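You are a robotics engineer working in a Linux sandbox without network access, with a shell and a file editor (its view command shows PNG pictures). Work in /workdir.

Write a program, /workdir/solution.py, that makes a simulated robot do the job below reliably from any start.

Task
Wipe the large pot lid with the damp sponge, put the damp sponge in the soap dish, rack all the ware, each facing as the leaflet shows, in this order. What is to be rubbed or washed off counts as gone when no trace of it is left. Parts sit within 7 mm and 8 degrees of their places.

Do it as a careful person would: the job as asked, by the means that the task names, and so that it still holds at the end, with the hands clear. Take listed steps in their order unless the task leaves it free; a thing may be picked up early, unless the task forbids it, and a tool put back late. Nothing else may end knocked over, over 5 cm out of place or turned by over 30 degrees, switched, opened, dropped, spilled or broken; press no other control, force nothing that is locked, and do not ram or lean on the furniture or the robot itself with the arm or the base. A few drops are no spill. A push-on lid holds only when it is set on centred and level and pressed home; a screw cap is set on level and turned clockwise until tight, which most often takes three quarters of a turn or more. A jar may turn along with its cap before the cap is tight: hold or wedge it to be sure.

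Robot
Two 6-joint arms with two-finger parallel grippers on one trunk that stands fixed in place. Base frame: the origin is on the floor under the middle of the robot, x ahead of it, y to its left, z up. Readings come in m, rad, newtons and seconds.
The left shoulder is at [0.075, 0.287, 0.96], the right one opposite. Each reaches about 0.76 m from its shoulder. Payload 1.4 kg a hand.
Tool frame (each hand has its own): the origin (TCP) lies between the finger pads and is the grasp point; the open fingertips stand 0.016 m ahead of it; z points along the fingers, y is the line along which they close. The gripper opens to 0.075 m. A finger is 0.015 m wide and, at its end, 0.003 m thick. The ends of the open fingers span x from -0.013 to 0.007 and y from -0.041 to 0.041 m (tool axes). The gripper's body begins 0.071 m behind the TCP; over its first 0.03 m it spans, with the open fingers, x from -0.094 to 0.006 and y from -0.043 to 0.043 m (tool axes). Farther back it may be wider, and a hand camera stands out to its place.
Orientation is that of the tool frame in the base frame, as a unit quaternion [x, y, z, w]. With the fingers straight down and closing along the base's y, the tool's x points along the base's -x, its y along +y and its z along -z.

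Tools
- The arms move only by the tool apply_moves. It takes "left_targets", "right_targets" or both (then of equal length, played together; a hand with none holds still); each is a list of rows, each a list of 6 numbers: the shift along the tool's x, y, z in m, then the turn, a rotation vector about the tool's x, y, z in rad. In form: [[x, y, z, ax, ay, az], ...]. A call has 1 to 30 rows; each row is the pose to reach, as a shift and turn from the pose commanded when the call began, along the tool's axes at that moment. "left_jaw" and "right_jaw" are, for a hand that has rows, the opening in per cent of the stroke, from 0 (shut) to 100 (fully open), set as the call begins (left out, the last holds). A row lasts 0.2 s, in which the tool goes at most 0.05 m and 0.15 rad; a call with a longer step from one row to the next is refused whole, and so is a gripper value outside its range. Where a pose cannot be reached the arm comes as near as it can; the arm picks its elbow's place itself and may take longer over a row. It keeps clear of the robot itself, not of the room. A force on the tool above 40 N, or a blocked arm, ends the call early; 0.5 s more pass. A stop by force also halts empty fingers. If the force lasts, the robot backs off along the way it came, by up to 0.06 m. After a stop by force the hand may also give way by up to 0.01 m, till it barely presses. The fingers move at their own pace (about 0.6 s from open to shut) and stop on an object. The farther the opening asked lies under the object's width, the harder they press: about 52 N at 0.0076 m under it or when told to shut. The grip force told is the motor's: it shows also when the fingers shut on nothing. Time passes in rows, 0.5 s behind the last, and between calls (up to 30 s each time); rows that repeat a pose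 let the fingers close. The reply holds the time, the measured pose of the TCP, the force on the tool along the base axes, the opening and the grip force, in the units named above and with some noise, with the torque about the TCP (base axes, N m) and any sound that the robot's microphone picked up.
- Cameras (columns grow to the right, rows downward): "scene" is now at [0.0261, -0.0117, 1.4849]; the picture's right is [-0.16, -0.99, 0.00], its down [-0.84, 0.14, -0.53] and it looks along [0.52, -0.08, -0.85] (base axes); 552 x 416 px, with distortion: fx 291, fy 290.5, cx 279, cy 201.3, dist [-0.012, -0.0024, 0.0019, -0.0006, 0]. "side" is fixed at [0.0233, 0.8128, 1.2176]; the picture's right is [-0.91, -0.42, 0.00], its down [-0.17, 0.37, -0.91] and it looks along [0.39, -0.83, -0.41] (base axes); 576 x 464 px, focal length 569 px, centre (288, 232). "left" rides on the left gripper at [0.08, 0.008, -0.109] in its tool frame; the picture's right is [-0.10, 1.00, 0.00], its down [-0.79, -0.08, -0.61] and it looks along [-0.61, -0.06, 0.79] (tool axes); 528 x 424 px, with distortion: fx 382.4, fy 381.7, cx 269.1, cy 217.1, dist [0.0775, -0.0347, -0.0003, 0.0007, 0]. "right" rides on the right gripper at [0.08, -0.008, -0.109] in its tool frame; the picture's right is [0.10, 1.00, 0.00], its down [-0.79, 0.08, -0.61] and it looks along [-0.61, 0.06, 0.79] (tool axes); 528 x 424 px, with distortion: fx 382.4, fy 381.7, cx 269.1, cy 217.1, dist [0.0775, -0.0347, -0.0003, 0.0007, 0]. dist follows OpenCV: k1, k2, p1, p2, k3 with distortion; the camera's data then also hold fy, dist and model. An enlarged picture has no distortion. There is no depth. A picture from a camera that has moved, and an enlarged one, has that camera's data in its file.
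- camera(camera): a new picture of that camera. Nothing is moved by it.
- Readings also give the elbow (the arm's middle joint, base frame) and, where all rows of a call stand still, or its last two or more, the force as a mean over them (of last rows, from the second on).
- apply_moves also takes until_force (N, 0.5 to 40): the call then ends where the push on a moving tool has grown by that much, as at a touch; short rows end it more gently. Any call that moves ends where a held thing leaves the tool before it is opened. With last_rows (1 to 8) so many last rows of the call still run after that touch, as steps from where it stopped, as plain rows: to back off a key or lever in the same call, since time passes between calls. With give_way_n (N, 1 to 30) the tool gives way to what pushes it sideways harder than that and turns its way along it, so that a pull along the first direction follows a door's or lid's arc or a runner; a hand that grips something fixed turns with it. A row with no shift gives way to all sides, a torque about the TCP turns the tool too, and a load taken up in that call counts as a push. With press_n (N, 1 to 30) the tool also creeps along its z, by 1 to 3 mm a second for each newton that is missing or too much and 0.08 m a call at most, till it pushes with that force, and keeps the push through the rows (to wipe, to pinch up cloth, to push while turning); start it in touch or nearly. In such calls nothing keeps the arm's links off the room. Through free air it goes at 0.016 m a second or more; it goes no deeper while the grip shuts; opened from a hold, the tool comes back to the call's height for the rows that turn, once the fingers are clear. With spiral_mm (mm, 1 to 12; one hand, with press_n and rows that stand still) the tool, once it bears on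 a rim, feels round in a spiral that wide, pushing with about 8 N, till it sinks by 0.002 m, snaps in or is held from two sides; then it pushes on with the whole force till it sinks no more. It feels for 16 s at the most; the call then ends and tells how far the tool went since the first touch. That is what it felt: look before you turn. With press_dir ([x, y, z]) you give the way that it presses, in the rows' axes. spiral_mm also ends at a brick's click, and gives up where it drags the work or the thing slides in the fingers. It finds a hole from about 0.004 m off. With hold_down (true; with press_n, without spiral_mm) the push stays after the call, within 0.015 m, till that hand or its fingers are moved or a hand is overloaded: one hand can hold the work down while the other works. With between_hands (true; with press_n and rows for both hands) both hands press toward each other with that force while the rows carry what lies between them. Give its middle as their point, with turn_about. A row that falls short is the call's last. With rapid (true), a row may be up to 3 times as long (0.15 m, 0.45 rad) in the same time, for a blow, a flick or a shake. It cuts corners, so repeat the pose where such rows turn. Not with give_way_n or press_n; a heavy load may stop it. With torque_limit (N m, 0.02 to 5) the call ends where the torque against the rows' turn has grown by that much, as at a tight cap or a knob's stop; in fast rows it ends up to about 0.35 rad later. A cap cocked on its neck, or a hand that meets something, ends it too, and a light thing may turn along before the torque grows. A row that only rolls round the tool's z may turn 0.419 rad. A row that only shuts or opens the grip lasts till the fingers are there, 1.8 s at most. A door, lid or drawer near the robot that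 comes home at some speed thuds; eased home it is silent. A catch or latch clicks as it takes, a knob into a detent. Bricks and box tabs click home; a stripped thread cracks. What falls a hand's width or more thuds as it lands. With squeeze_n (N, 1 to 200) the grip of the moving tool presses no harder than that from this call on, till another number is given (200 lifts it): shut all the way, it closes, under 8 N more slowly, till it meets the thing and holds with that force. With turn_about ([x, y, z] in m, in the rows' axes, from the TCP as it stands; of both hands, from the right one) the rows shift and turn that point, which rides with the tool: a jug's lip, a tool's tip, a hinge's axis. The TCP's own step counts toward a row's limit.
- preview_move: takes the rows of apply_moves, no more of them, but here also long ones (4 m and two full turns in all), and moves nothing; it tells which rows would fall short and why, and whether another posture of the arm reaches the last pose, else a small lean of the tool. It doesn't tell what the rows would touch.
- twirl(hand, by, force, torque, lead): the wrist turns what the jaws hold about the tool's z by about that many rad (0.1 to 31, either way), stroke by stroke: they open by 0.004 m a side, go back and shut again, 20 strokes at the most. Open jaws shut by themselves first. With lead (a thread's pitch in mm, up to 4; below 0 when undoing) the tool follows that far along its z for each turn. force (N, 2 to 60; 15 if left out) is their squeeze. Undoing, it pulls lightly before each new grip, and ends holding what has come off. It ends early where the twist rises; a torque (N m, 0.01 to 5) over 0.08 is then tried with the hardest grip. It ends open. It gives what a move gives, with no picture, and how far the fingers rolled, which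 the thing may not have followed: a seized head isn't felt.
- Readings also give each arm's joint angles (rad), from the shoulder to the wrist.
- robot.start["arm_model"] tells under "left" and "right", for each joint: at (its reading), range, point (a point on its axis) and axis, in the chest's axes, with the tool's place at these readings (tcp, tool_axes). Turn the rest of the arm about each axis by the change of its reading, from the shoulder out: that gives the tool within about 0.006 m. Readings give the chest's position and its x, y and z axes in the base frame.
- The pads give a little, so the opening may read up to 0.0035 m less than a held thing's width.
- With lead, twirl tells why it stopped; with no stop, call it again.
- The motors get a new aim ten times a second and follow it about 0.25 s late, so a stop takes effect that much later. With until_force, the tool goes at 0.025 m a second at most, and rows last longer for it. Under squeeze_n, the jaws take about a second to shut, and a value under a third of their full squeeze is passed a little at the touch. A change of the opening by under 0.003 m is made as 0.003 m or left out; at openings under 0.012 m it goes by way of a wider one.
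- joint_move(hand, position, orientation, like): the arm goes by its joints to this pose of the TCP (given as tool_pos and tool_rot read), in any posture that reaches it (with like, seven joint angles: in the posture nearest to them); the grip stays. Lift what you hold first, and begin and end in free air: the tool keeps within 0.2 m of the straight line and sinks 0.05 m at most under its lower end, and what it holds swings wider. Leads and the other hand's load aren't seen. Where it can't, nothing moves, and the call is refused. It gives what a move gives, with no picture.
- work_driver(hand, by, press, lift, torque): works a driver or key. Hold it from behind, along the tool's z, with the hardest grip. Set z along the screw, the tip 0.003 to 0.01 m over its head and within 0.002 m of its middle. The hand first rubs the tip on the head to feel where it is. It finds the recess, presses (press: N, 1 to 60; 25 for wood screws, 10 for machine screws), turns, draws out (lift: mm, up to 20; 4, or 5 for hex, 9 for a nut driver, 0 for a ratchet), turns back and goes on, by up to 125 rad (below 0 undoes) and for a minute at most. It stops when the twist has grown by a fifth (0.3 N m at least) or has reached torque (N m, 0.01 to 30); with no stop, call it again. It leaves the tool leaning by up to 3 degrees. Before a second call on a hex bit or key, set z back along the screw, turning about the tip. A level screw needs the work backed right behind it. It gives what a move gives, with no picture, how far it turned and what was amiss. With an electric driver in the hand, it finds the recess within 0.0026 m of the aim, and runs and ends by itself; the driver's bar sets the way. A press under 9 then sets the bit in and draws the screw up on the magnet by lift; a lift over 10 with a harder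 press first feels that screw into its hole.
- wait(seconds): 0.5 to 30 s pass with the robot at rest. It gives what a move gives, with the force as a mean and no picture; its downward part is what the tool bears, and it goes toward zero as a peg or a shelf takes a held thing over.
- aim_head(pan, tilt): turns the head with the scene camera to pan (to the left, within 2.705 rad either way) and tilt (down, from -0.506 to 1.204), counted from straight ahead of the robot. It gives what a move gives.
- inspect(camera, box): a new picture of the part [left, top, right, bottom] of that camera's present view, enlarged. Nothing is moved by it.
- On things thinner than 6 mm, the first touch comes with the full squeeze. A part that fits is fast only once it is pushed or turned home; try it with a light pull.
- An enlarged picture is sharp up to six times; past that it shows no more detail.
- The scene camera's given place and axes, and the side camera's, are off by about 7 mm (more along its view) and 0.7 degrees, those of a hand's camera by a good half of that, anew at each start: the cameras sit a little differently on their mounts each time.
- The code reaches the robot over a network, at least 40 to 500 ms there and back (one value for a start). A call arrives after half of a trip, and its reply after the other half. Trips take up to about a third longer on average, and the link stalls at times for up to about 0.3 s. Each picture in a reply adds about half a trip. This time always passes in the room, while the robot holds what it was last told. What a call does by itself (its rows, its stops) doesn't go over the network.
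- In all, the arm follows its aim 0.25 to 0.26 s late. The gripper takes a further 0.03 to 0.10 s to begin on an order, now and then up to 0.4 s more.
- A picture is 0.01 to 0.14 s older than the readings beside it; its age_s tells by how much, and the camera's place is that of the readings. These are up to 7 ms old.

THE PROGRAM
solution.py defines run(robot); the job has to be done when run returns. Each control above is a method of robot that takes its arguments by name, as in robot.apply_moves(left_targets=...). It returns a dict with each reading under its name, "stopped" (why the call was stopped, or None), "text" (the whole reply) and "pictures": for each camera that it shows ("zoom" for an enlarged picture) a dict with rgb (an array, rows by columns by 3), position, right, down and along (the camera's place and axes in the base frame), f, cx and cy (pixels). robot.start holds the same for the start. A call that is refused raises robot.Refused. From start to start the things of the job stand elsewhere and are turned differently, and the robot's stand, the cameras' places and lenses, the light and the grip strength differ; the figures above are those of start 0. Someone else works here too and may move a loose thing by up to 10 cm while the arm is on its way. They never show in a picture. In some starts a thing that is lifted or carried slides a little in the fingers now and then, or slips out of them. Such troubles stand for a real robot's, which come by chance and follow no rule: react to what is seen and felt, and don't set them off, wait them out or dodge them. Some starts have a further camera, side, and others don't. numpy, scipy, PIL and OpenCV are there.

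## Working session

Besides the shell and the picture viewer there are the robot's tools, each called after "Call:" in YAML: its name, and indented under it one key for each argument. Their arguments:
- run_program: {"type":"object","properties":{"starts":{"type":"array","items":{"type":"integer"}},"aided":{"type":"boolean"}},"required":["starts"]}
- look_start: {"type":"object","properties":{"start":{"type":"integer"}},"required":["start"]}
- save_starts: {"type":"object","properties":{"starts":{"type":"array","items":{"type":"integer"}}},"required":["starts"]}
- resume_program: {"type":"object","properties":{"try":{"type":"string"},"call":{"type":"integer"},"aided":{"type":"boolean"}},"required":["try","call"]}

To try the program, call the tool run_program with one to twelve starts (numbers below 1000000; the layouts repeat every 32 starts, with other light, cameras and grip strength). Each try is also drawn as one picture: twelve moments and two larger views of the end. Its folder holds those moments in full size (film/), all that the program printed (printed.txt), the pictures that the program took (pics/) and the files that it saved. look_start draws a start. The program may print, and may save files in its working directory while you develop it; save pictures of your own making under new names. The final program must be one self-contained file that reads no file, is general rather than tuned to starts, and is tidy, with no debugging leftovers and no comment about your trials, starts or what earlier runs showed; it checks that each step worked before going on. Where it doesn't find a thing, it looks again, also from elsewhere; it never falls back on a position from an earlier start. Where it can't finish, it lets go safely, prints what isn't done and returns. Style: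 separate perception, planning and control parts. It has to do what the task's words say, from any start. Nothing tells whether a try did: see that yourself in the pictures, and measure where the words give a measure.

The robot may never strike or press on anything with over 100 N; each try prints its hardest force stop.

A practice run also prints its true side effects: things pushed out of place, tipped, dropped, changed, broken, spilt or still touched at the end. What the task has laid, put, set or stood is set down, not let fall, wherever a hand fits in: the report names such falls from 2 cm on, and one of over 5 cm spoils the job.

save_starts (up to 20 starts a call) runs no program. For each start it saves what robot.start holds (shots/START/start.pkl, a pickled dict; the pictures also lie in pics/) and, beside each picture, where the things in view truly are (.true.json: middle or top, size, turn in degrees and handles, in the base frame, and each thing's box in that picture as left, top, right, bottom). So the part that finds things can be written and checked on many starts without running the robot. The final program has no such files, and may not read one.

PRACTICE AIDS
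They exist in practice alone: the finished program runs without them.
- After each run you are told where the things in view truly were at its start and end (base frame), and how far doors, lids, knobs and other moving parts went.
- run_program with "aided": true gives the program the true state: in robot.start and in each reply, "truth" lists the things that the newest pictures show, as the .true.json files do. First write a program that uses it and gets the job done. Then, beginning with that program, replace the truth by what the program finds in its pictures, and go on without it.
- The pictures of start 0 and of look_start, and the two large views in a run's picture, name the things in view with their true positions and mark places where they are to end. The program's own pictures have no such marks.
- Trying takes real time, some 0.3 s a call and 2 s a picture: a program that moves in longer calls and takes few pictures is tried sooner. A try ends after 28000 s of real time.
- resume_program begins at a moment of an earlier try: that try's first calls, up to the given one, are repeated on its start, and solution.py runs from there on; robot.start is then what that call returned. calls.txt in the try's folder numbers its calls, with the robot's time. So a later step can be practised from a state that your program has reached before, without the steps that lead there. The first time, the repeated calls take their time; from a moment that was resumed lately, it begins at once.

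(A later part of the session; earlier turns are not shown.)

View /workdir/pics/m.png

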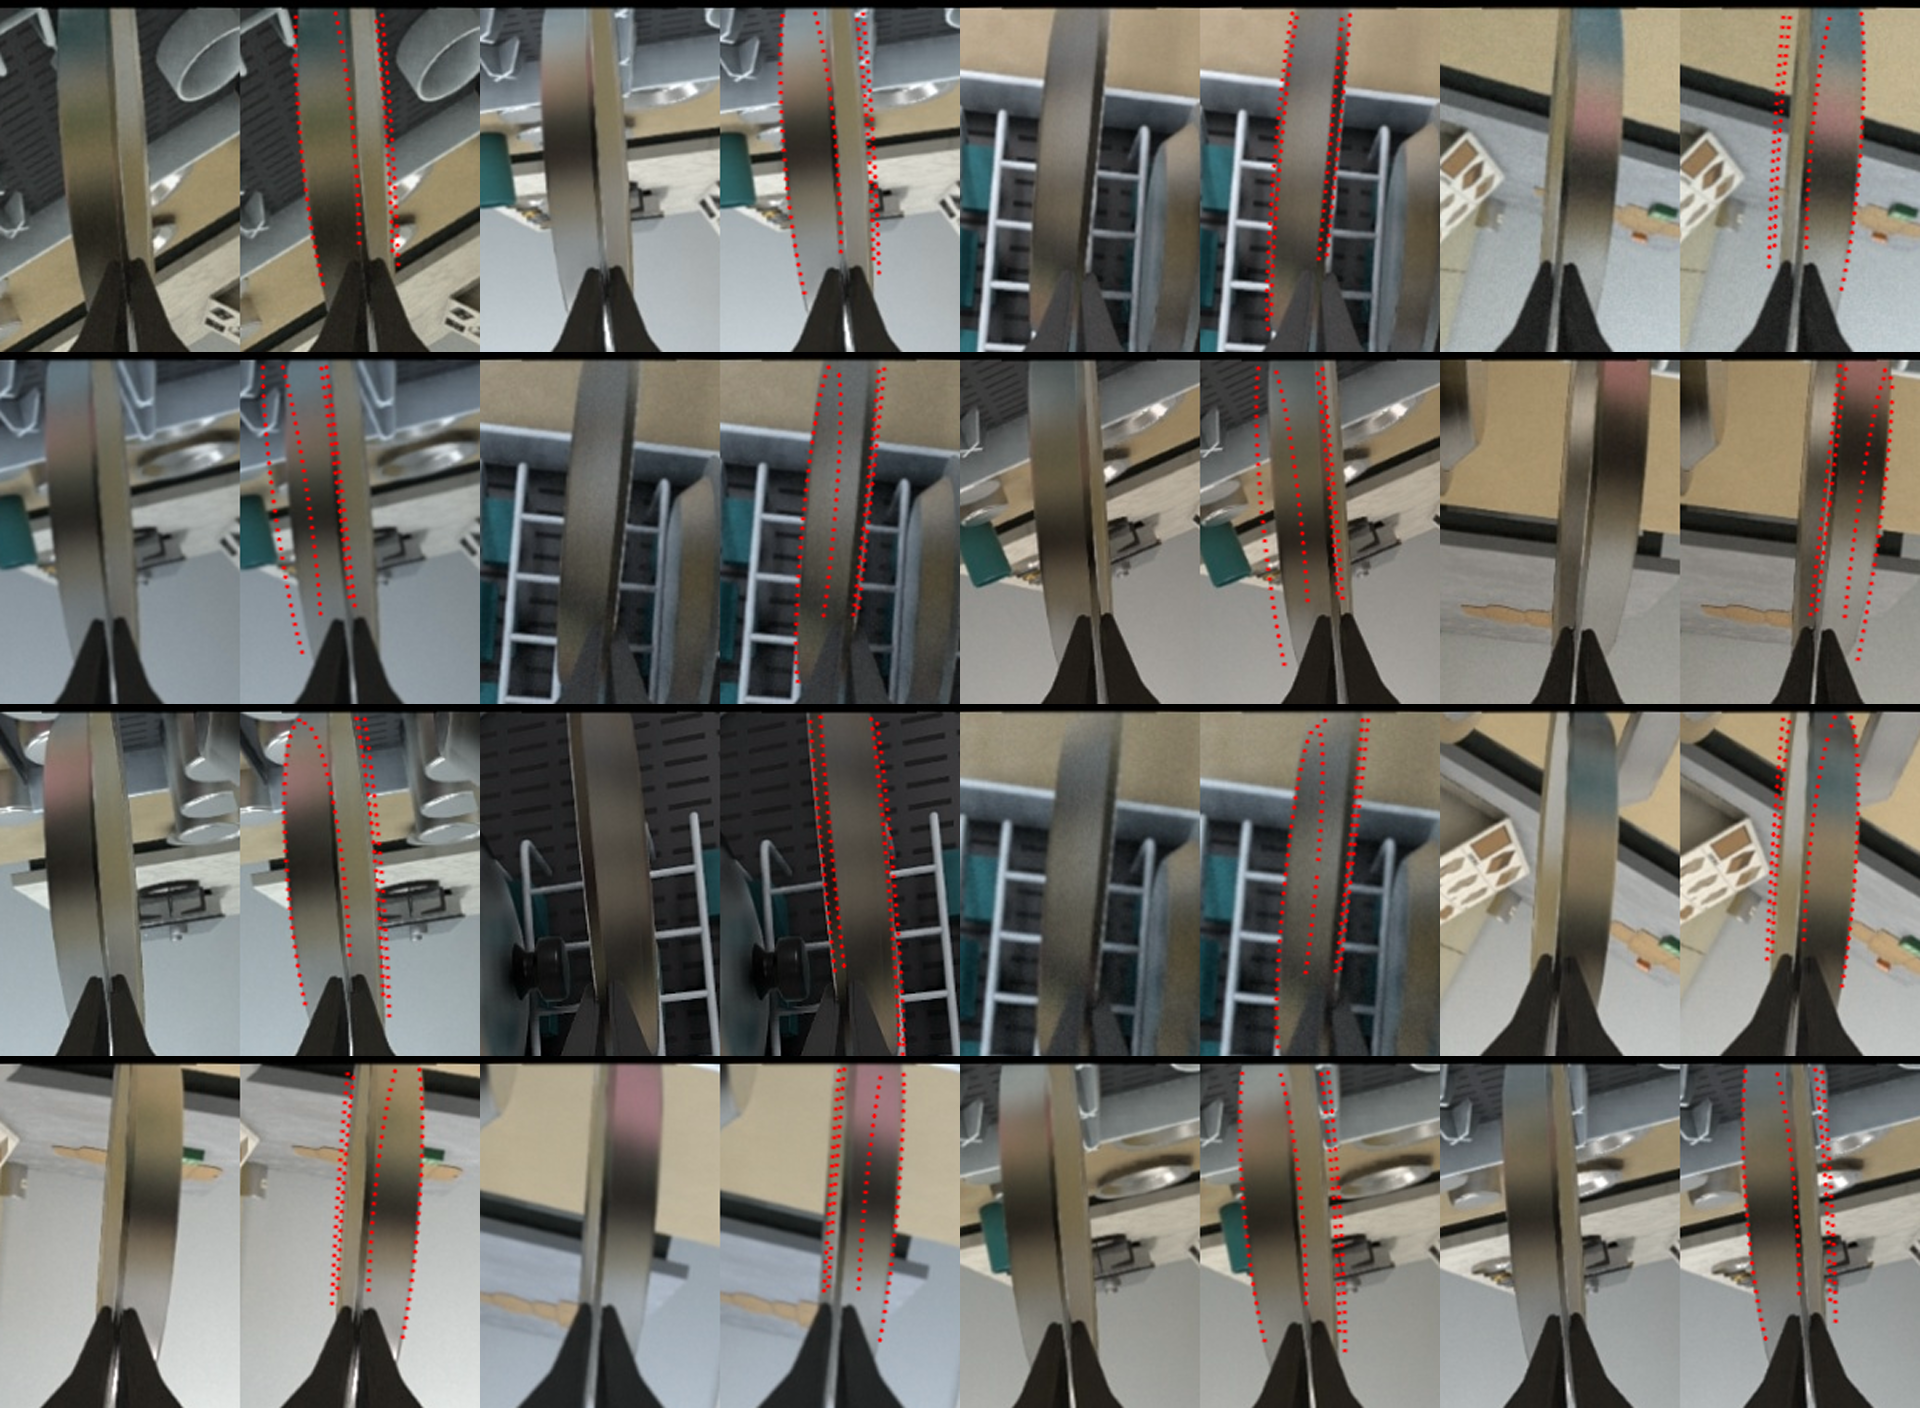

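```bash
cd /workdir && wc -l src/*.py && cat src/00_geometry.py src/10_models.py src/20_camera.py
```

```text
   150 src/00_geometry.py
   227 src/10_models.py
   306 src/20_camera.py
   168 src/30_things.py
   128 src/40_kinematics.py
   140 src/50_planning.py
   126 src/60_grasps.py
   224 src/65_strategy.py
   114 src/70_control.py
   145 src/80_workplace.py
   174 src/85_steps.py
   193 src/90_job.py
  2095 total
"""Wipe the large pot lid, put the sponge in the soap dish and load the dish drainer.

Parts: geometry, models of the things, perception, kinematics and calibration,
planning, control, and the job itself.  The world frame is the robot's base frame
as the scene camera sees it, lowered so that the table top is z = 0.
"""
from copy import copy
from dataclasses import dataclass, replace
from functools import cached_property

import cv2
import numpy as np
from scipy.spatial.transform import Rotation

# ======================================================================================
# Geometry
# ======================================================================================

X, Y, Z = np.eye(3)
HANDS = ("left", "right")


class Trouble(Exception):
    """A step did not work out as planned."""


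def pose(rotation=None, position=(0.0, 0.0, 0.0)):
    """Homogeneous transforms; both arguments may be stacks."""
    rotation = np.eye(3) if rotation is None else np.asarray(rotation, float)
    position = np.asarray(position, float)
    out = np.zeros(np.broadcast_shapes(rotation.shape[:-2], position.shape[:-1]) + (4, 4))
    out[..., :3, :3], out[..., :3, 3], out[..., 3, 3] = rotation, position, 1.0
    return out


def shift(x, y, z):
    return pose(None, np.stack(np.broadcast_arrays(x, y, z), -1))


def matrix(rotvec):
    rotvec = np.asarray(rotvec, float)
    return Rotation.from_rotvec(rotvec.reshape(-1, 3)).as_matrix().reshape(rotvec.shape + (3,))


def rotvec(rotation):
    return Rotation.from_matrix(rotation.reshape(-1, 3, 3)).as_rotvec().reshape(rotation.shape[:-1])


def spin(axis, angle):
    return pose(matrix(np.multiply.outer(angle, axis)))


def inverse(T):
    back = np.swapaxes(T[..., :3, :3], -1, -2)
    return pose(back, -(back @ T[..., :3, 3:])[..., 0])


def carried(T, points):
    """The points (n, 3) moved by each of the transforms."""
    return np.asarray(points) @ np.swapaxes(T[..., :3, :3], -1, -2) + T[..., None, :3, 3]


def nudged(T, step):
    """T shifted by step[:3] and turned about its own origin by step[3:], in the outer axes."""
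    step = np.asarray(step, float)
    return pose(matrix(step[..., 3:]) @ T[..., :3, :3], T[..., :3, 3] + step[..., :3])


def gap(A, B):
    """The step that nudges B onto A."""
    turn = rotvec(A[..., :3, :3] @ np.swapaxes(B[..., :3, :3], -1, -2))
    return np.concatenate([A[..., :3, 3] - B[..., :3, 3], turn], -1)


def between(A, B, count):
    """Poses on the straight way from A (left out) to B."""
    return nudged(A, np.multiply.outer(np.arange(1, count + 1) / count, gap(B, A)))


def norm(v):
    return np.linalg.norm(v, axis=-1)


def heading(T):
    return np.arctan2(T[..., 1, 0], T[..., 0, 0])


def angle_between(a, b):
    return np.arccos(np.clip((a * b).sum(-1) / (norm(a) * norm(b)), -1.0, 1.0))


def degrees(first, last, step):
    return np.radians(np.arange(first, last + 1e-6, step))


def tool_pose(position, yaw=0.0, lean=0.0, roll=0.0):
    """Fingers down, then leaning by `lean` toward the heading `yaw`, rolled about themselves."""
    down = pose(np.diag([-1.0, 1.0, -1.0]))
    return pose(None, position) @ spin(Z, yaw) @ spin(-Y, lean) @ down @ spin(Z, roll)


def corners(xs, ys, zs):
    return np.array([[x, y, z] for x in xs for y in ys for z in zs], float)


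def circle(radius, z=0.0, count=32, centre=(0.0, 0.0)):
    a = np.arange(count) * 2 * np.pi / count
    return np.c_[centre[0] + radius * np.cos(a), centre[1] + radius * np.sin(a), np.full(count, z)]


def rod(a, b, radius):
    a, b = np.array(a, float), np.array(b, float)
    u = np.cross(b - a, [0.3, 0.5, 0.8])
    v = np.cross(b - a, u)
    ring = circle(radius, 0.0, 12)[:, :2] @ np.array([u / norm(u), v / norm(v)])
    return np.vstack([a + ring, b + ring])


@dataclass
class Solid:
    """A box (three half sizes) or a cylinder about z (radius, half height) at a pose."""
    at: np.ndarray
    half: tuple

    def moved(self, T):
        return Solid(T @ self.at, self.half)

    def distance(self, points):
        p = (points - self.at[:3, 3]) @ self.at[:3, :3]
        if len(self.half) == 2:
            p = np.stack([np.hypot(p[..., 0], p[..., 1]), p[..., 2]], -1)
        d = np.abs(p) - self.half
        return norm(np.maximum(d, 0.0)) + np.minimum(d.max(-1), 0.0)

    def hull(self):
        h = self.half
        if len(h) == 2:
            return carried(self.at, np.vstack([circle(h[0], -h[1], 24), circle(h[0], h[1], 24)]))
        return carried(self.at, corners((-h[0], h[0]), (-h[1], h[1]), (-h[2], h[2])))


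def block(xs, ys, zs):
    spans = np.array([xs, ys, zs], float)
    return Solid(pose(None, spans.mean(1)), tuple(np.abs(spans[:, 1] - spans[:, 0]) / 2))


def drum(radius, low, high, centre=(0.0, 0.0)):
    return Solid(shift(centre[0], centre[1], (low + high) / 2), (radius, (high - low) / 2))


# ======================================================================================
# Models: the drainer, the ware and the hand (m)
# ======================================================================================

# The drainer's frame: origin on the table under its middle, x toward the large lid's slot,
# y toward the wire slots.
TRAY_X, TRAY_Y, TRAY_FLOOR, TRAY_WALL = 0.139, 0.222, 0.0153, 0.0472
SLOT_Y, WIRE_Z, WIRE_RADIUS = 0.121, 0.0629, 0.0021
SLOTS = ((0.1251, 0.1015, 0.093), (0.0641, 0.0384, 0.078), (-0.0011, -0.0247, 0.078),
         (-0.0513, -0.0749, 0.078), (-0.1015, -0.1251, 0.078))  # rear wire, front wire, half length
PEG_YS = (-0.0209, -0.0981, -0.1753)
TALL_PEG, SHORT_PEG = (0.0, 0.022, 0.0071, 0.0653), (-0.0925, 0.0255, 0.012, 0.0374)  # x, foot, tip, top
RING_AT, RING_RADIUS, RING_TOP = (0.0922, -0.0981), 0.0336, 0.0444


def drainer_white_parts():
    """The drainer's white pieces, each as the corners of a convex body."""
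    parts = []
    for k, (rear, front, half) in enumerate(SLOTS):
        for side in (-1, 1):
            bend = [(0.0, WIRE_Z), (half - 0.007, WIRE_Z), (half - 0.002, WIRE_Z - 0.002),
                    (half, WIRE_Z - 0.007), (half, TRAY_FLOOR)]
            for x in (rear, front):
                way = [(x, SLOT_Y + side * y, z) for y, z in bend]
                parts += [rod(a, b, WIRE_RADIUS) for a, b in zip(way, way[1:])]
            if k + 1 < len(SLOTS):
                for y in (SLOT_Y + side * 0.016, SLOT_Y + side * 0.048):
                    parts.append(rod((front, y, WIRE_Z), (SLOTS[k + 1][0], y, WIRE_Z), WIRE_RADIUS))
    for x, foot, tip, top in (TALL_PEG, SHORT_PEG):
        fin = np.vstack([corners((-foot, foot), (-0.0014, 0.0014), (TRAY_FLOOR, TRAY_FLOOR + 0.0045)),
                         corners((-tip, tip), (-0.0014, 0.0014), (top,))])
        parts += [carried(shift(x, y, 0.0) @ spin(Z, a), fin) for y in PEG_YS for a in (-np.pi / 4, np.pi / 4)]
    parts.append(np.vstack([circle(RING_RADIUS, z, 32, RING_AT) for z in (TRAY_FLOOR, RING_TOP)]))
    parts += [corners((0.0, x), (y, y - np.sign(y) * 0.003), (TRAY_FLOOR, TRAY_WALL))
              for x in (-TRAY_X, TRAY_X) for y in (-TRAY_Y, TRAY_Y)]
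    return parts


SKIM = 0.008  # floors count as this much lower, because fingertips are meant to come close to them
DRAINER_WHITE = drainer_white_parts()
DRAINER_DARK = [corners((x, x + 2 * TRAY_X / 3), (y, y + TRAY_Y / 2), (TRAY_FLOOR,))
                for x in np.arange(3) * 2 * TRAY_X / 3 - TRAY_X for y in np.arange(4) * TRAY_Y / 2 - TRAY_Y]
DRAINER_SOLIDS = (
    [block((-TRAY_X, TRAY_X), (-TRAY_Y, TRAY_Y), (0.0, TRAY_FLOOR - SKIM)),
     block((-0.127, 0.127), (SLOT_Y - 0.08, SLOT_Y + 0.08), (0.0, WIRE_Z + WIRE_RADIUS)),
     block((0.099, 0.127), (SLOT_Y - 0.095, SLOT_Y + 0.095), (0.0, WIRE_Z + WIRE_RADIUS)),
     drum(RING_RADIUS, 0.0, RING_TOP, RING_AT)]
    + [block((s * TRAY_X, s * (TRAY_X - 0.003)), (-TRAY_Y, TRAY_Y), (0.0, 0.025)) for s in (-1, 1)]
    + [block((-TRAY_X, TRAY_X), (s * TRAY_Y, s * (TRAY_Y - 0.003)), (0.0, TRAY_WALL)) for s in (-1, 1)]
    + [drum((foot + 2 * tip) / 3, 0.0, top, (x, y)) for x, foot, tip, top in (TALL_PEG, SHORT_PEG) for y in PEG_YS])

KNOB_RADIUS, KNOB_LOW, KNOB_TOP = 0.015, 0.025, 0.037
PLATE_RADIUS, PLATE_HEIGHT, FLANGE_Z = 0.0697, 0.015, 0.0137
DOME_RADIUS, DOME_TOP = 0.205, 0.0157
SPONGE_SIZE, DISH_SIZE, DISH_FLOOR = (0.085, 0.0555, 0.028), (0.119, 0.085, 0.016), 0.002


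@dataclass(eq=False)
class Kind:
    """A sort of thing; its frame is on the table under its middle, as it lies at the start.

    solids: its bulk.  parts: convex bodies that give its outline.  lines: closed edges
    that show within the outline from above.  tint: the name of its colour, at the height `height`.
    """
    name: str
    count: int
    radius: float
    height: float
    tint: str
    solids: list
    parts: list
    lines: list
    round: bool = True


def turned(*profile):
    return np.vstack([circle(radius, z, 48) for radius, z in profile])


def oblong(x, y, z, corner):
    ring = circle(corner, z, 16)
    return ring + np.sign(circle(1.0, 0.0, 16) @ matrix(0.01 * Z).T) * [x / 2 - corner, y / 2 - corner, 0.0]


def lid_kind(name, radius):
    solids = [drum(radius, 0.0, 0.003), drum(radius - 0.015, 0.0, 0.01), drum(radius * 0.55, 0.0, 0.015),
              drum(KNOB_RADIUS, 0.0, KNOB_TOP)]
    parts = [turned((radius, 0.0012)), turned((radius - 0.008, 0.0012), (0.55 * radius, 0.011), (0.015, 0.0155)),
             turned((KNOB_RADIUS, KNOB_LOW), (KNOB_RADIUS, KNOB_TOP))]
    return Kind(name, 1, radius, KNOB_TOP, "black", solids, parts, [turned((radius - 0.008, 0.0012))])


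def cup_kind(name, count, foot, top, height, tint):
    solids = [drum(foot, 0.0, height / 2), drum((foot + 2 * top) / 3, 0.0, height)]
    return Kind(name, count, max(foot, top), height, tint, solids, [turned((foot, 0.0), (top, height))], [turned((top, height))])


def box_kind(name, size, corner, tint, hollow=False):
    x, y, z = size
    solids = [block((-x / 2, x / 2), (-y / 2, y / 2), (0.0, DISH_FLOOR if hollow else z))]
    for s in (-1, 1) if hollow else ():
        solids += [block((s * x / 2, s * (x / 2 - 0.002)), (-y / 2, y / 2), (0.0, z)),
                   block((-x / 2, x / 2), (s * y / 2, s * (y / 2 - 0.002)), (0.0, z))]
    return Kind(name, 1, np.hypot(x, y) / 2, z, tint, solids,
                [np.vstack([oblong(x, y, 0.0, corner), oblong(x, y, z, corner)])], [oblong(x, y, z, corner)], False)


LARGE_LID, SMALL_LID = lid_kind("large lid", 0.085), lid_kind("small lid", 0.07)
PLATE = Kind("plate", 3, PLATE_RADIUS, PLATE_HEIGHT, "any",
             [drum(0.055, 0.0, PLATE_HEIGHT), drum(PLATE_RADIUS, 0.01, PLATE_HEIGHT)],
             [turned((PLATE_RADIUS, 0.0147), (0.061, 0.0125)), turned((0.0505, 0.0), (0.061, 0.0125))],
             [turned((0.0607, 0.0131)), turned((0.0503, 0.0013))])
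TUMBLER = cup_kind("tumbler", 3, 0.0293, 0.0243, 0.084, "steel")
BOWL = cup_kind("bowl", 3, 0.0327, 0.0285, 0.0343, "steel")
CADDY = cup_kind("cutlery cup", 1, 0.0275, 0.0285, 0.09, "teal")
SPONGE = box_kind("sponge", SPONGE_SIZE, 0.009, "green")
DISH = box_kind("soap dish", DISH_SIZE, 0.001, "pink or green", hollow=True)
KINDS = (SPONGE, DISH, LARGE_LID, SMALL_LID, PLATE, TUMBLER, BOWL, CADDY)


@dataclass(eq=False)
class Thing:
    """A thing and its pose in the world; `seat` is the place in the drainer that it has been put in, perhaps askew."""
    kind: Kind
    at: np.ndarray
    seat: "Seat" = None
    askew: bool = False

    @property
    def solids(self):
        return [solid.moved(self.at) for solid in self.kind.solids]

    @property
    def parts(self):
        return [carried(self.at, part) for part in self.kind.parts]


def missing_from(things):
    """The kind of each thing of the job that is not among these."""
    return [kind for kind in KINDS for _ in range(kind.count - sum(thing.kind is kind for thing in things))]


@dataclass(eq=False)
class Seat:
    """A pose that a thing is to take; `ridge` is the height of what surrounds it or goes into it there.

    host: the loose thing that bears it there.  rest: in the drainer, the pose that it settles in when let go.
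    """
    kind: Kind
    at: np.ndarray
    ridge: float = 0.0
    any_way_round: bool = True
    host: Thing = None
    rest: np.ndarray = None

    @property
    def racked(self):
        return self.rest is not None


def seats_in(drainer):
    """Where the leaflet wants the ware, in its order.  Lids and plates sink against the front wires of their slots."""
    places = []
    for kind, (rear, _, _) in zip((LARGE_LID, SMALL_LID, PLATE, PLATE, PLATE), SLOTS):
        foot = shift(rear - 0.0045, SLOT_Y, 0.019)
        upright = shift(0.0, 0.0, kind.radius) @ (spin(Y, np.pi / 2) @ shift(0.0, 0.0, -FLANGE_Z) if kind is PLATE else spin(-Y, np.pi / 2))
        places.append((kind, foot @ upright, WIRE_Z, foot @ shift(0.002, 0.0, -0.0015) @ spin(-Y, np.radians(6)) @ upright))
    for kind, (x, _, _, top) in ((TUMBLER, TALL_PEG), (BOWL, SHORT_PEG)):
        places += [(kind, shift(x, y, TRAY_FLOOR), top, shift(x, y, TRAY_FLOOR)) for y in PEG_YS]
    places.append((CADDY, shift(*RING_AT, TRAY_FLOOR), RING_TOP, shift(*RING_AT, TRAY_FLOOR)))
    return [Seat(kind, drainer @ at, ridge, rest=drainer @ rest) for kind, at, ridge, rest in places]


def seat_in_dish(dish):
    return Seat(SPONGE, dish.at @ shift(0.0, 0.0, DISH_FLOOR), dish.kind.height, host=dish)


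def lies_in(sponge, dish):
    outline_ = carried(inverse(dish.at) @ sponge.at, sponge.kind.lines[0])
    return bool((np.abs(outline_[:, :2]) < np.array(DISH_SIZE[:2]) / 2).all())


def sponge_on_dome(angles, slope):
    """Poses of the sponge, in the large lid's frame, that lie on the dome with one end toward the knob."""
    return (shift(0.0, 0.0, DOME_TOP - DOME_RADIUS) @ spin(Z, angles) @ spin(Y, slope)
            @ shift(0.064 - DOME_RADIUS * slope, 0.0, DOME_RADIUS) @ spin(Z, np.pi))


def seat_on_dome(lid, facing):
    """The sponge at rest on the large lid and the table, on the side of the heading `facing`."""
    return Seat(SPONGE, pose(None, lid.at[:3, 3]) @ sponge_on_dome(facing, np.radians(10)), KNOB_TOP, host=lid)


STROKE, FINGER_TIP = 0.075, 0.016
FINGER_SECTIONS = ((0.016, -0.006, 0.003), (0.008, -0.012, 0.0042), (0.0, -0.018, 0.0055), (-0.016, -0.031, 0.008),
                   (-0.026, -0.05, 0.013), (-0.036, -0.068, 0.018), (-0.048, -0.095, 0.022),
                   (-0.06, -0.095, 0.024), (-0.072, -0.095, 0.024))  # z, x of the slanted edge, thickness


def fingertip_parts(opening):
    """The last 32 mm of both fingers, as the hand's camera sees them."""
    h = opening / 2
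    return [np.array([[0.0054, s * h, 0.016], [-0.0056, s * h, 0.016], [-0.0292, s * h, -0.016], [0.007, s * h, -0.016],
                      [0.0054, s * (h + 0.0029), 0.017], [0.007, s * (h + 0.0079), -0.016]]) for s in (-1, 1)]
< truncated lines 369-414 >
...self.told = pose(axes.as_matrix(), picture["position"])
        self.at = self.told
        self.smooth = cv2.GaussianBlur(self.rgb.astype(np.float32), (0, 0), 0.7)

    def seen_from(self, frame):
        """The same picture with its camera's pose given in another frame."""
        view = copy(self)
        view.at = inverse(frame) @ self.at
        return view

    def project(self, points, at=None):
        """Pixels and depths of points, seen from the camera pose `at`."""
        at = self.at if at is None else at
        local = (np.asarray(points) - at[:3, 3]) @ at[:3, :3]
        return local[..., :2] / np.maximum(local[..., 2:], 1e-3) * self.focal + self.centre, local[..., 2]

    def on_level(self, pixels, z):
        """Where the rays of these pixels meet the level z."""
        flat = (np.asarray(pixels, float) - self.centre) / self.focal
        rays = np.concatenate([flat, np.ones_like(flat[..., :1])], -1) @ self.at[:3, :3].T
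        return self.at[:3, 3] + rays * (z - self.at[2, 3]) / rays[..., 2:]

    def mask(self, parts, at=None):
        """The pixels that convex parts cover."""
        out = np.zeros((self.height, self.width), np.uint8)
        for part in parts:
            pixels, depth = self.project(part, at)
            if (depth > 0.02).sum() > 2:
                hull = cv2.convexHull(np.clip(pixels[depth > 0.02], -2e4, 2e4).astype(np.float32))
                cv2.fillConvexPoly(out, np.round(hull * 16).astype(np.int32), 1, cv2.LINE_8, 4)
        return out

    def hide(self, parts, at=None, margin=4):
        self.hidden |= cv2.dilate(self.mask(parts, at), np.ones((2 * margin + 1,) * 2, np.uint8))

    def shows(self, parts):
        """The share of these parts' corners that lie in the open picture."""
        pixels = self.project(np.vstack(parts))[0]
        return (self.inside(pixels) & ~self.looked_up(self.hidden, pixels)).mean()

    def inside(self, pixels, border=6):
        return ((pixels > border) & (pixels < [self.width - 1 - border, self.height - 1 - border])).all(-1)

    @staticmethod
    def sample(image, pixels):
        pixels = np.atleast_2d(pixels).astype(np.float32)
        grid = pixels if pixels.ndim == 3 else pixels[None]
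        values = cv2.remap(image, grid[..., 0], grid[..., 1], cv2.INTER_LINEAR, borderMode=cv2.BORDER_REPLICATE)
        return values if pixels.ndim == 3 else values[0]

    @cached_property
    def grain(self):
        """The direction of the edge at each pixel, as (cos, sin) of twice its angle; short where it is faint."""
        tone = np.log(self.smooth + 15)
        dx, dy = cv2.Sobel(tone, -1, 1, 0, scale=0.125), cv2.Sobel(tone, -1, 0, 1, scale=0.125)
        xx, xy, yy = (dx * dx).sum(2), (dx * dy).sum(2), (dy * dy).sum(2)
        grain = np.dstack([xx - yy, 2 * xy]) / (xx + yy + 0.02 ** 2)[..., None]
        return cv2.GaussianBlur(grain, (0, 0), 1.0) * (self.hidden == 0)[..., None]

    def looked_up(self, mask, pixels):
        index = np.clip(np.round(pixels).astype(int), 0, [self.width - 1, self.height - 1])
        return mask[index[..., 1], index[..., 0]] > 0


def zoom_boxes(view, points, zoom):
    """Boxes, each enlarged `zoom` times, that together cover the outline of these points."""
    size = np.array([view.width, view.height])
    span = (size / zoom).astype(int)
    pixels = np.clip(view.project(points)[0], 0, size)
    low, high = pixels.min(0), pixels.max(0)
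    counts = np.ceil((high - low - 8) / (span - 8)).astype(int).clip(1)
    covered, boxes = view.mask([points]), []
    for cell in np.ndindex(*counts):
        middle = (low + high) / 2 + (cell - (counts - 1) / 2) * (span - 8)
        left, top = np.clip(middle - span / 2, 0, size - span).astype(int).tolist()
        box = [left, top, left + int(span[0]), top + int(span[1])]
        if covered[box[1]:box[3], box[0]:box[2]].mean() > 0.03:
            boxes.append(box)
    return boxes


def overhead_view(views, points, grain=0.001):
    """Pictures from one place joined into one that looks straight down and shows these points."""
    place = views[0].at[:3, 3]
    focal = place[2] / grain
    flat = focal * (place[:2] - points[:, :2])[:, ::-1] / (place[2] - points[:, 2:])
    centre, size = -flat.min(0), np.ptp(flat, axis=0).astype(int)
    axes = np.array([-Y, -X, -Z])
    rgb, seen = np.zeros((size[1], size[0], 3), np.uint8), np.zeros((size[1], size[0]), np.uint8)
    for view in views:
        warp = lens_matrix((focal, focal), centre) @ axes @ view.at[:3, :3] @ np.linalg.inv(lens_matrix(view.focal, view.centre))
        here = cv2.warpPerspective(np.pad(np.ones_like(view.hidden)[2:-2, 2:-2], 2), warp, size.tolist(), flags=cv2.INTER_NEAREST) > 0
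        rgb[here], seen[here] = cv2.warpPerspective(view.rgb, warp, size.tolist())[here], 1
    joined = View(dict(rgb=rgb, f=focal, cx=centre[0] + 0.5, cy=centre[1] + 0.5, position=place,
                       right=axes[0], down=axes[1], along=axes[2]))
    joined.hidden = cv2.dilate(1 - seen, np.ones((7, 7), np.uint8))
    return joined


def along_loops(view, loops, at, step):
    """Points every few pixels along closed lines, and the normals of their pixels."""
    starts = np.vstack([np.zeros((0, 3))] + loops)
    ends = np.vstack([np.zeros((0, 3))] + [np.roll(loop, -1, axis=0) for loop in loops])
    along = view.project(ends, at)[0] - view.project(starts, at)[0]
    lengths = np.clip(norm(along), 1e-6, 900.0)
    way = np.arange(step / 2, lengths.sum(), step)
    edge = np.searchsorted(np.cumsum(lengths), way).clip(0, len(lengths) - 1)
    share = 1 - (np.cumsum(lengths)[edge] - way) / lengths[edge]
    points = starts[edge] + (ends - starts)[edge] * share[:, None]
    normals = along[edge, ::-1] * [1, -1] / np.maximum(norm(along[edge]), 1e-6)[:, None]
    pixels, depth = view.project(points, at)
    keep = view.inside(pixels) & (depth > 0.02)
    return points[keep], normals[keep]


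def outline(view, parts, at, step=3.0):
    """Points on the joint outline of convex parts, and the outward normals of their pixels."""
    loops = []
    for part in parts:
        pixels, depth = view.project(part, at)
        if depth.min() > 0.02:
            loops.append(part[cv2.convexHull(pixels.astype(np.float32), returnPoints=False)[:, 0]])
    points, normals = along_loops(view, loops, at, step)
    pixels, covered = view.project(points, at)[0], view.mask(parts, at)
    keep = ~view.looked_up(covered, pixels + 1.5 * normals) & ~view.looked_up(covered, pixels + 2.5 * normals)
    return points[keep], normals[keep]


def strongest_edges(view, image, pixels, normals, reach, least):
    """Offsets (pixels) along the normals to the nearest strong edge, and which were found.

    In a grey image only steps from bright to dark count; in a colour image any step does.
    """
    steps = np.arange(-reach - 1, reach + 1.01, 0.5)
    profiles = view.sample(image, pixels[:, None] + steps[:, None] * normals[:, None])
    slope = profiles[:, :-2] - profiles[:, 2:]
    slope, steps = norm(slope) if slope.ndim == 3 else slope, steps[1:-1]
    peak = np.zeros_like(slope)
    peak[:, 1:-1] = slope[:, 1:-1] * ((slope[:, 1:-1] >= slope[:, :-2]) & (slope[:, 1:-1] > slope[:, 2:]))
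    k = np.clip((np.sqrt(np.maximum(peak, 0)) * np.exp(-0.5 * (steps / reach) ** 2)).argmax(1), 1, len(steps) - 2)
    rows = np.arange(len(k))
    a, b, c = slope[rows, k - 1], slope[rows, k], slope[rows, k + 1]
    return steps[k] + 0.5 * np.clip(0.5 * (a - c) / np.minimum(a - 2 * b + c, -1e-6), -1, 1), peak[rows, k] > least


def normal_slopes(view, points, normals, at):
    """How fast each pixel moves along its normal as its point moves (pixels per m)."""
    local = (points - at[:3, 3]) @ at[:3, :3]
    flat = normals * view.focal
    return np.c_[flat, -(flat * local[:, :2]).sum(1) / local[:, 2]] / local[:, 2:] @ at[:3, :3].T


@dataclass
class Fit:
    """A fitted pose, its information matrix, and how many of the looked-for edge points agree."""
    at: np.ndarray
    information: np.ndarray
    share: float
    count: int


def edge_matches(view, edges, at, reach):
    """How many edge points a model has in a picture; of those that find an edge: the points, their normals and its pixels."""
    image, points, normals = edges(view, at)
    if not len(points):
        return 0, points, normals, normals
    pixels = view.project(points, at)[0]
    offsets, found = strongest_edges(view, image, pixels, normals, reach, 5.0)
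    return len(points), points[found], normals[found], (pixels + offsets[:, None] * normals)[found]


def fit_pose(views, edges, start, expected, spread, reaches, of_camera=False):
    """The pose of a model at which its edges fall on those of pictures; or that of one camera to the model.

    edges(view, at) gives the image to search, the model's edge points and their normals.
    spread tells how far the pose may well lie from `expected` (three shifts, three turns).
    A model may look half a pixel fatter or thinner than it is, so its size tells little about its distance.
    """
    prior, fitted = np.diag(np.repeat(spread, 6 // len(spread)) ** -2.0), start

    def camera(view):
        return fitted if of_camera else inverse(fitted) @ view.at

    def linearised(view, _, points, normals, aims):
        slopes = normal_slopes(view, points, normals, camera(view))
        rows = (np.c_[-slopes, np.cross(slopes, points - fitted[:3, 3])] if of_camera
                else np.c_[slopes @ fitted[:3, :3].T, np.cross(points, slopes) @ fitted[:3, :3].T])
        misses = ((aims - view.project(points, camera(view))[0]) * normals).sum(1)
        weights = 0.3 / (1 + (misses / (0.3 * reach)) ** 2)
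        fatness = 0.0 if of_camera else weights @ rows / (weights.sum() + 0.5 ** -2)
        return rows, weights[:, None] * (rows - fatness), misses

    for reach in reaches:
        matches = [(view, *edge_matches(view, edges, camera(view), reach)) for view in views]
        sought = sum(match[1] for match in matches)
        if sought < 20:
            return Fit(start, np.zeros((6, 6)), 0.0, 0)
        for _ in range(3):
            rows, weighted, misses = (np.concatenate(column) for column in zip(*(linearised(*match) for match in matches)))
            information = weighted.T @ rows
            fitted = nudged(fitted, np.linalg.solve(information + prior, weighted.T @ misses - prior @ gap(fitted, expected)))
    agree = int((np.abs(misses) < 0.5 * reaches[-1]).sum())
    return Fit(fitted, information, agree / sought, agree)


def drainer_edges(view, at):
    points, normals = outline(view, DRAINER_WHITE, at)
    outside = view.project(points, at)[0] + 2.5 * normals
    keep = view.looked_up(view.mask(DRAINER_DARK, at), outside) & ~view.looked_up(view.hidden, outside)
    return view.smooth.min(2), points[keep], normals[keep]


def drainer_guesses(view, at, reach, rolls, count):
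    """Camera poses near `at` (drainer frame) from which the white parts best match the picture."""
    def band(image):
        return cv2.GaussianBlur(image, (0, 0), 1.2) - cv2.GaussianBlur(image, (0, 0), 7.0)

    image = band(np.log(view.smooth.min(2) + 20)) * (view.hidden == 0)
    image = cv2.copyMakeBorder(image, reach, reach, reach, reach, cv2.BORDER_CONSTANT, value=0)
    guesses = []
    for roll in rolls:
        rolled = at @ spin(Z, roll)
        scores = cv2.matchTemplate(image, band(view.mask(DRAINER_WHITE, rolled).astype(np.float32)), cv2.TM_CCORR)
        rows, columns = np.nonzero(scores == cv2.dilate(scores, np.ones((9, 9))))
        for i in np.argsort(-scores[rows, columns])[:3]:
            turn = 0.9 * np.array([rows[i] - reach, reach - columns[i], 0.0]) / view.focal[0]
            guesses.append((scores[rows[i], columns[i]], rolled @ pose(matrix(turn))))
    return [at for _, at in sorted(guesses, key=lambda g: -g[0])[:count]]


def sight_drainer(view, expected, search):
    """The pose of a hand's camera in the drainer's frame, or None; `search` also tries far from `expected`."""
    def best_from(starts):
        fits = [fit_pose([view], drainer_edges, at, expected, (0.015, 0.06), (6, 4, 3, 2, 2), True) for at in starts]
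        best = max(fits, key=lambda fit: fit.share)
        return best if best.share > 0.78 and best.count > 150 else None

    return best_from([expected] + (drainer_guesses(view, expected, 55, np.linspace(-0.1, 0.1, 7), 9) if search else []))


def sight_fingers(views, opening, expected):
    """The pose of a hand's camera in its tool frame, from the dark fingertips in several pictures."""
    darkness = 255 - np.max([view.smooth.max(2) for view in views], axis=0)

    def edges(view, at):
        points, normals = outline(view, fingertip_parts(opening), at, 2.0)
        keep = points[:, 2] > -0.0155
        return darkness, points[keep], normals[keep]

    starts = [nudged(expected, np.r_[step, 0, 0, 0]) for step in corners(*[(-0.004, 0.004)] * 3)]
    fits = [fit_pose(views[:1], edges, at, expected, (0.005, 0.008), (12, 8, 5, 3, 2, 2), True) for at in starts]
    best = max(fits, key=lambda fit: fit.share)
    return best if best.share > 0.7 else None


def locate_drainer(view):
    """The drainer's pose in the base frame from a whole scene picture, or None."""
    cell, level, half = 0.004, 0.775, 65
    xs, ys = np.arange(0.15, 1.1, cell), np.arange(-0.75, 0.75, cell)
    grid = np.stack(np.meshgrid(xs, ys, [level], indexing="ij"), -1)[:, :, 0]
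    plan = view.sample(view.smooth, view.project(grid, view.told)[0])
    red, green, blue = plan.transpose(2, 0, 1)
    teal = (np.minimum(green, blue) - red > 0.2 * green + 4).astype(np.float32)
    dark = (plan.max(2) < 0.55 * np.percentile(red, 75)).astype(np.float32) * (1 - teal)
    u, v = np.meshgrid(*[np.arange(-half, half + 1) * cell] * 2, indexing="ij")
    matches = []
    for yaw in degrees(0, 356, 4):
        x, y = u * np.cos(yaw) + v * np.sin(yaw), v * np.cos(yaw) - u * np.sin(yaw)
        tray = (abs(x) < TRAY_X) & (abs(y) < TRAY_Y - 0.007)
        around = (abs(x) < TRAY_X + 0.02) & (abs(y) < TRAY_Y + 0.02) & ~tray
        seats = (abs(x) < 0.135) & (abs(y - SLOT_Y) < 0.07)
        scores = (cv2.matchTemplate(dark, (tray * np.where(y < 0.04, 1.0, 0.2) - around).astype(np.float32), cv2.TM_CCORR)
                  + cv2.matchTemplate(teal, 4 * seats.astype(np.float32), cv2.TM_CCORR))
        i, j = np.unravel_index(scores.argmax(), scores.shape)
        matches.append((scores[i, j], shift(xs[i + half], ys[j + half], level - 0.03) @ spin(Z, yaw)))
    fits = []
    for _, guess in sorted(matches, key=lambda m: -m[0])[:4]:
        expected = inverse(guess) @ view.told
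        fits += [fit_pose([view], drainer_edges, at, expected, (0.03, 0.02), (3, 3, 2, 2, 2), True)
                 for at in drainer_guesses(view, expected, 12, (-0.03, 0.0, 0.03), 2)]
    best = max(fits, key=lambda fit: fit.share)
    return view.told @ inverse(best.at) if best.share > 0.7 else None
```

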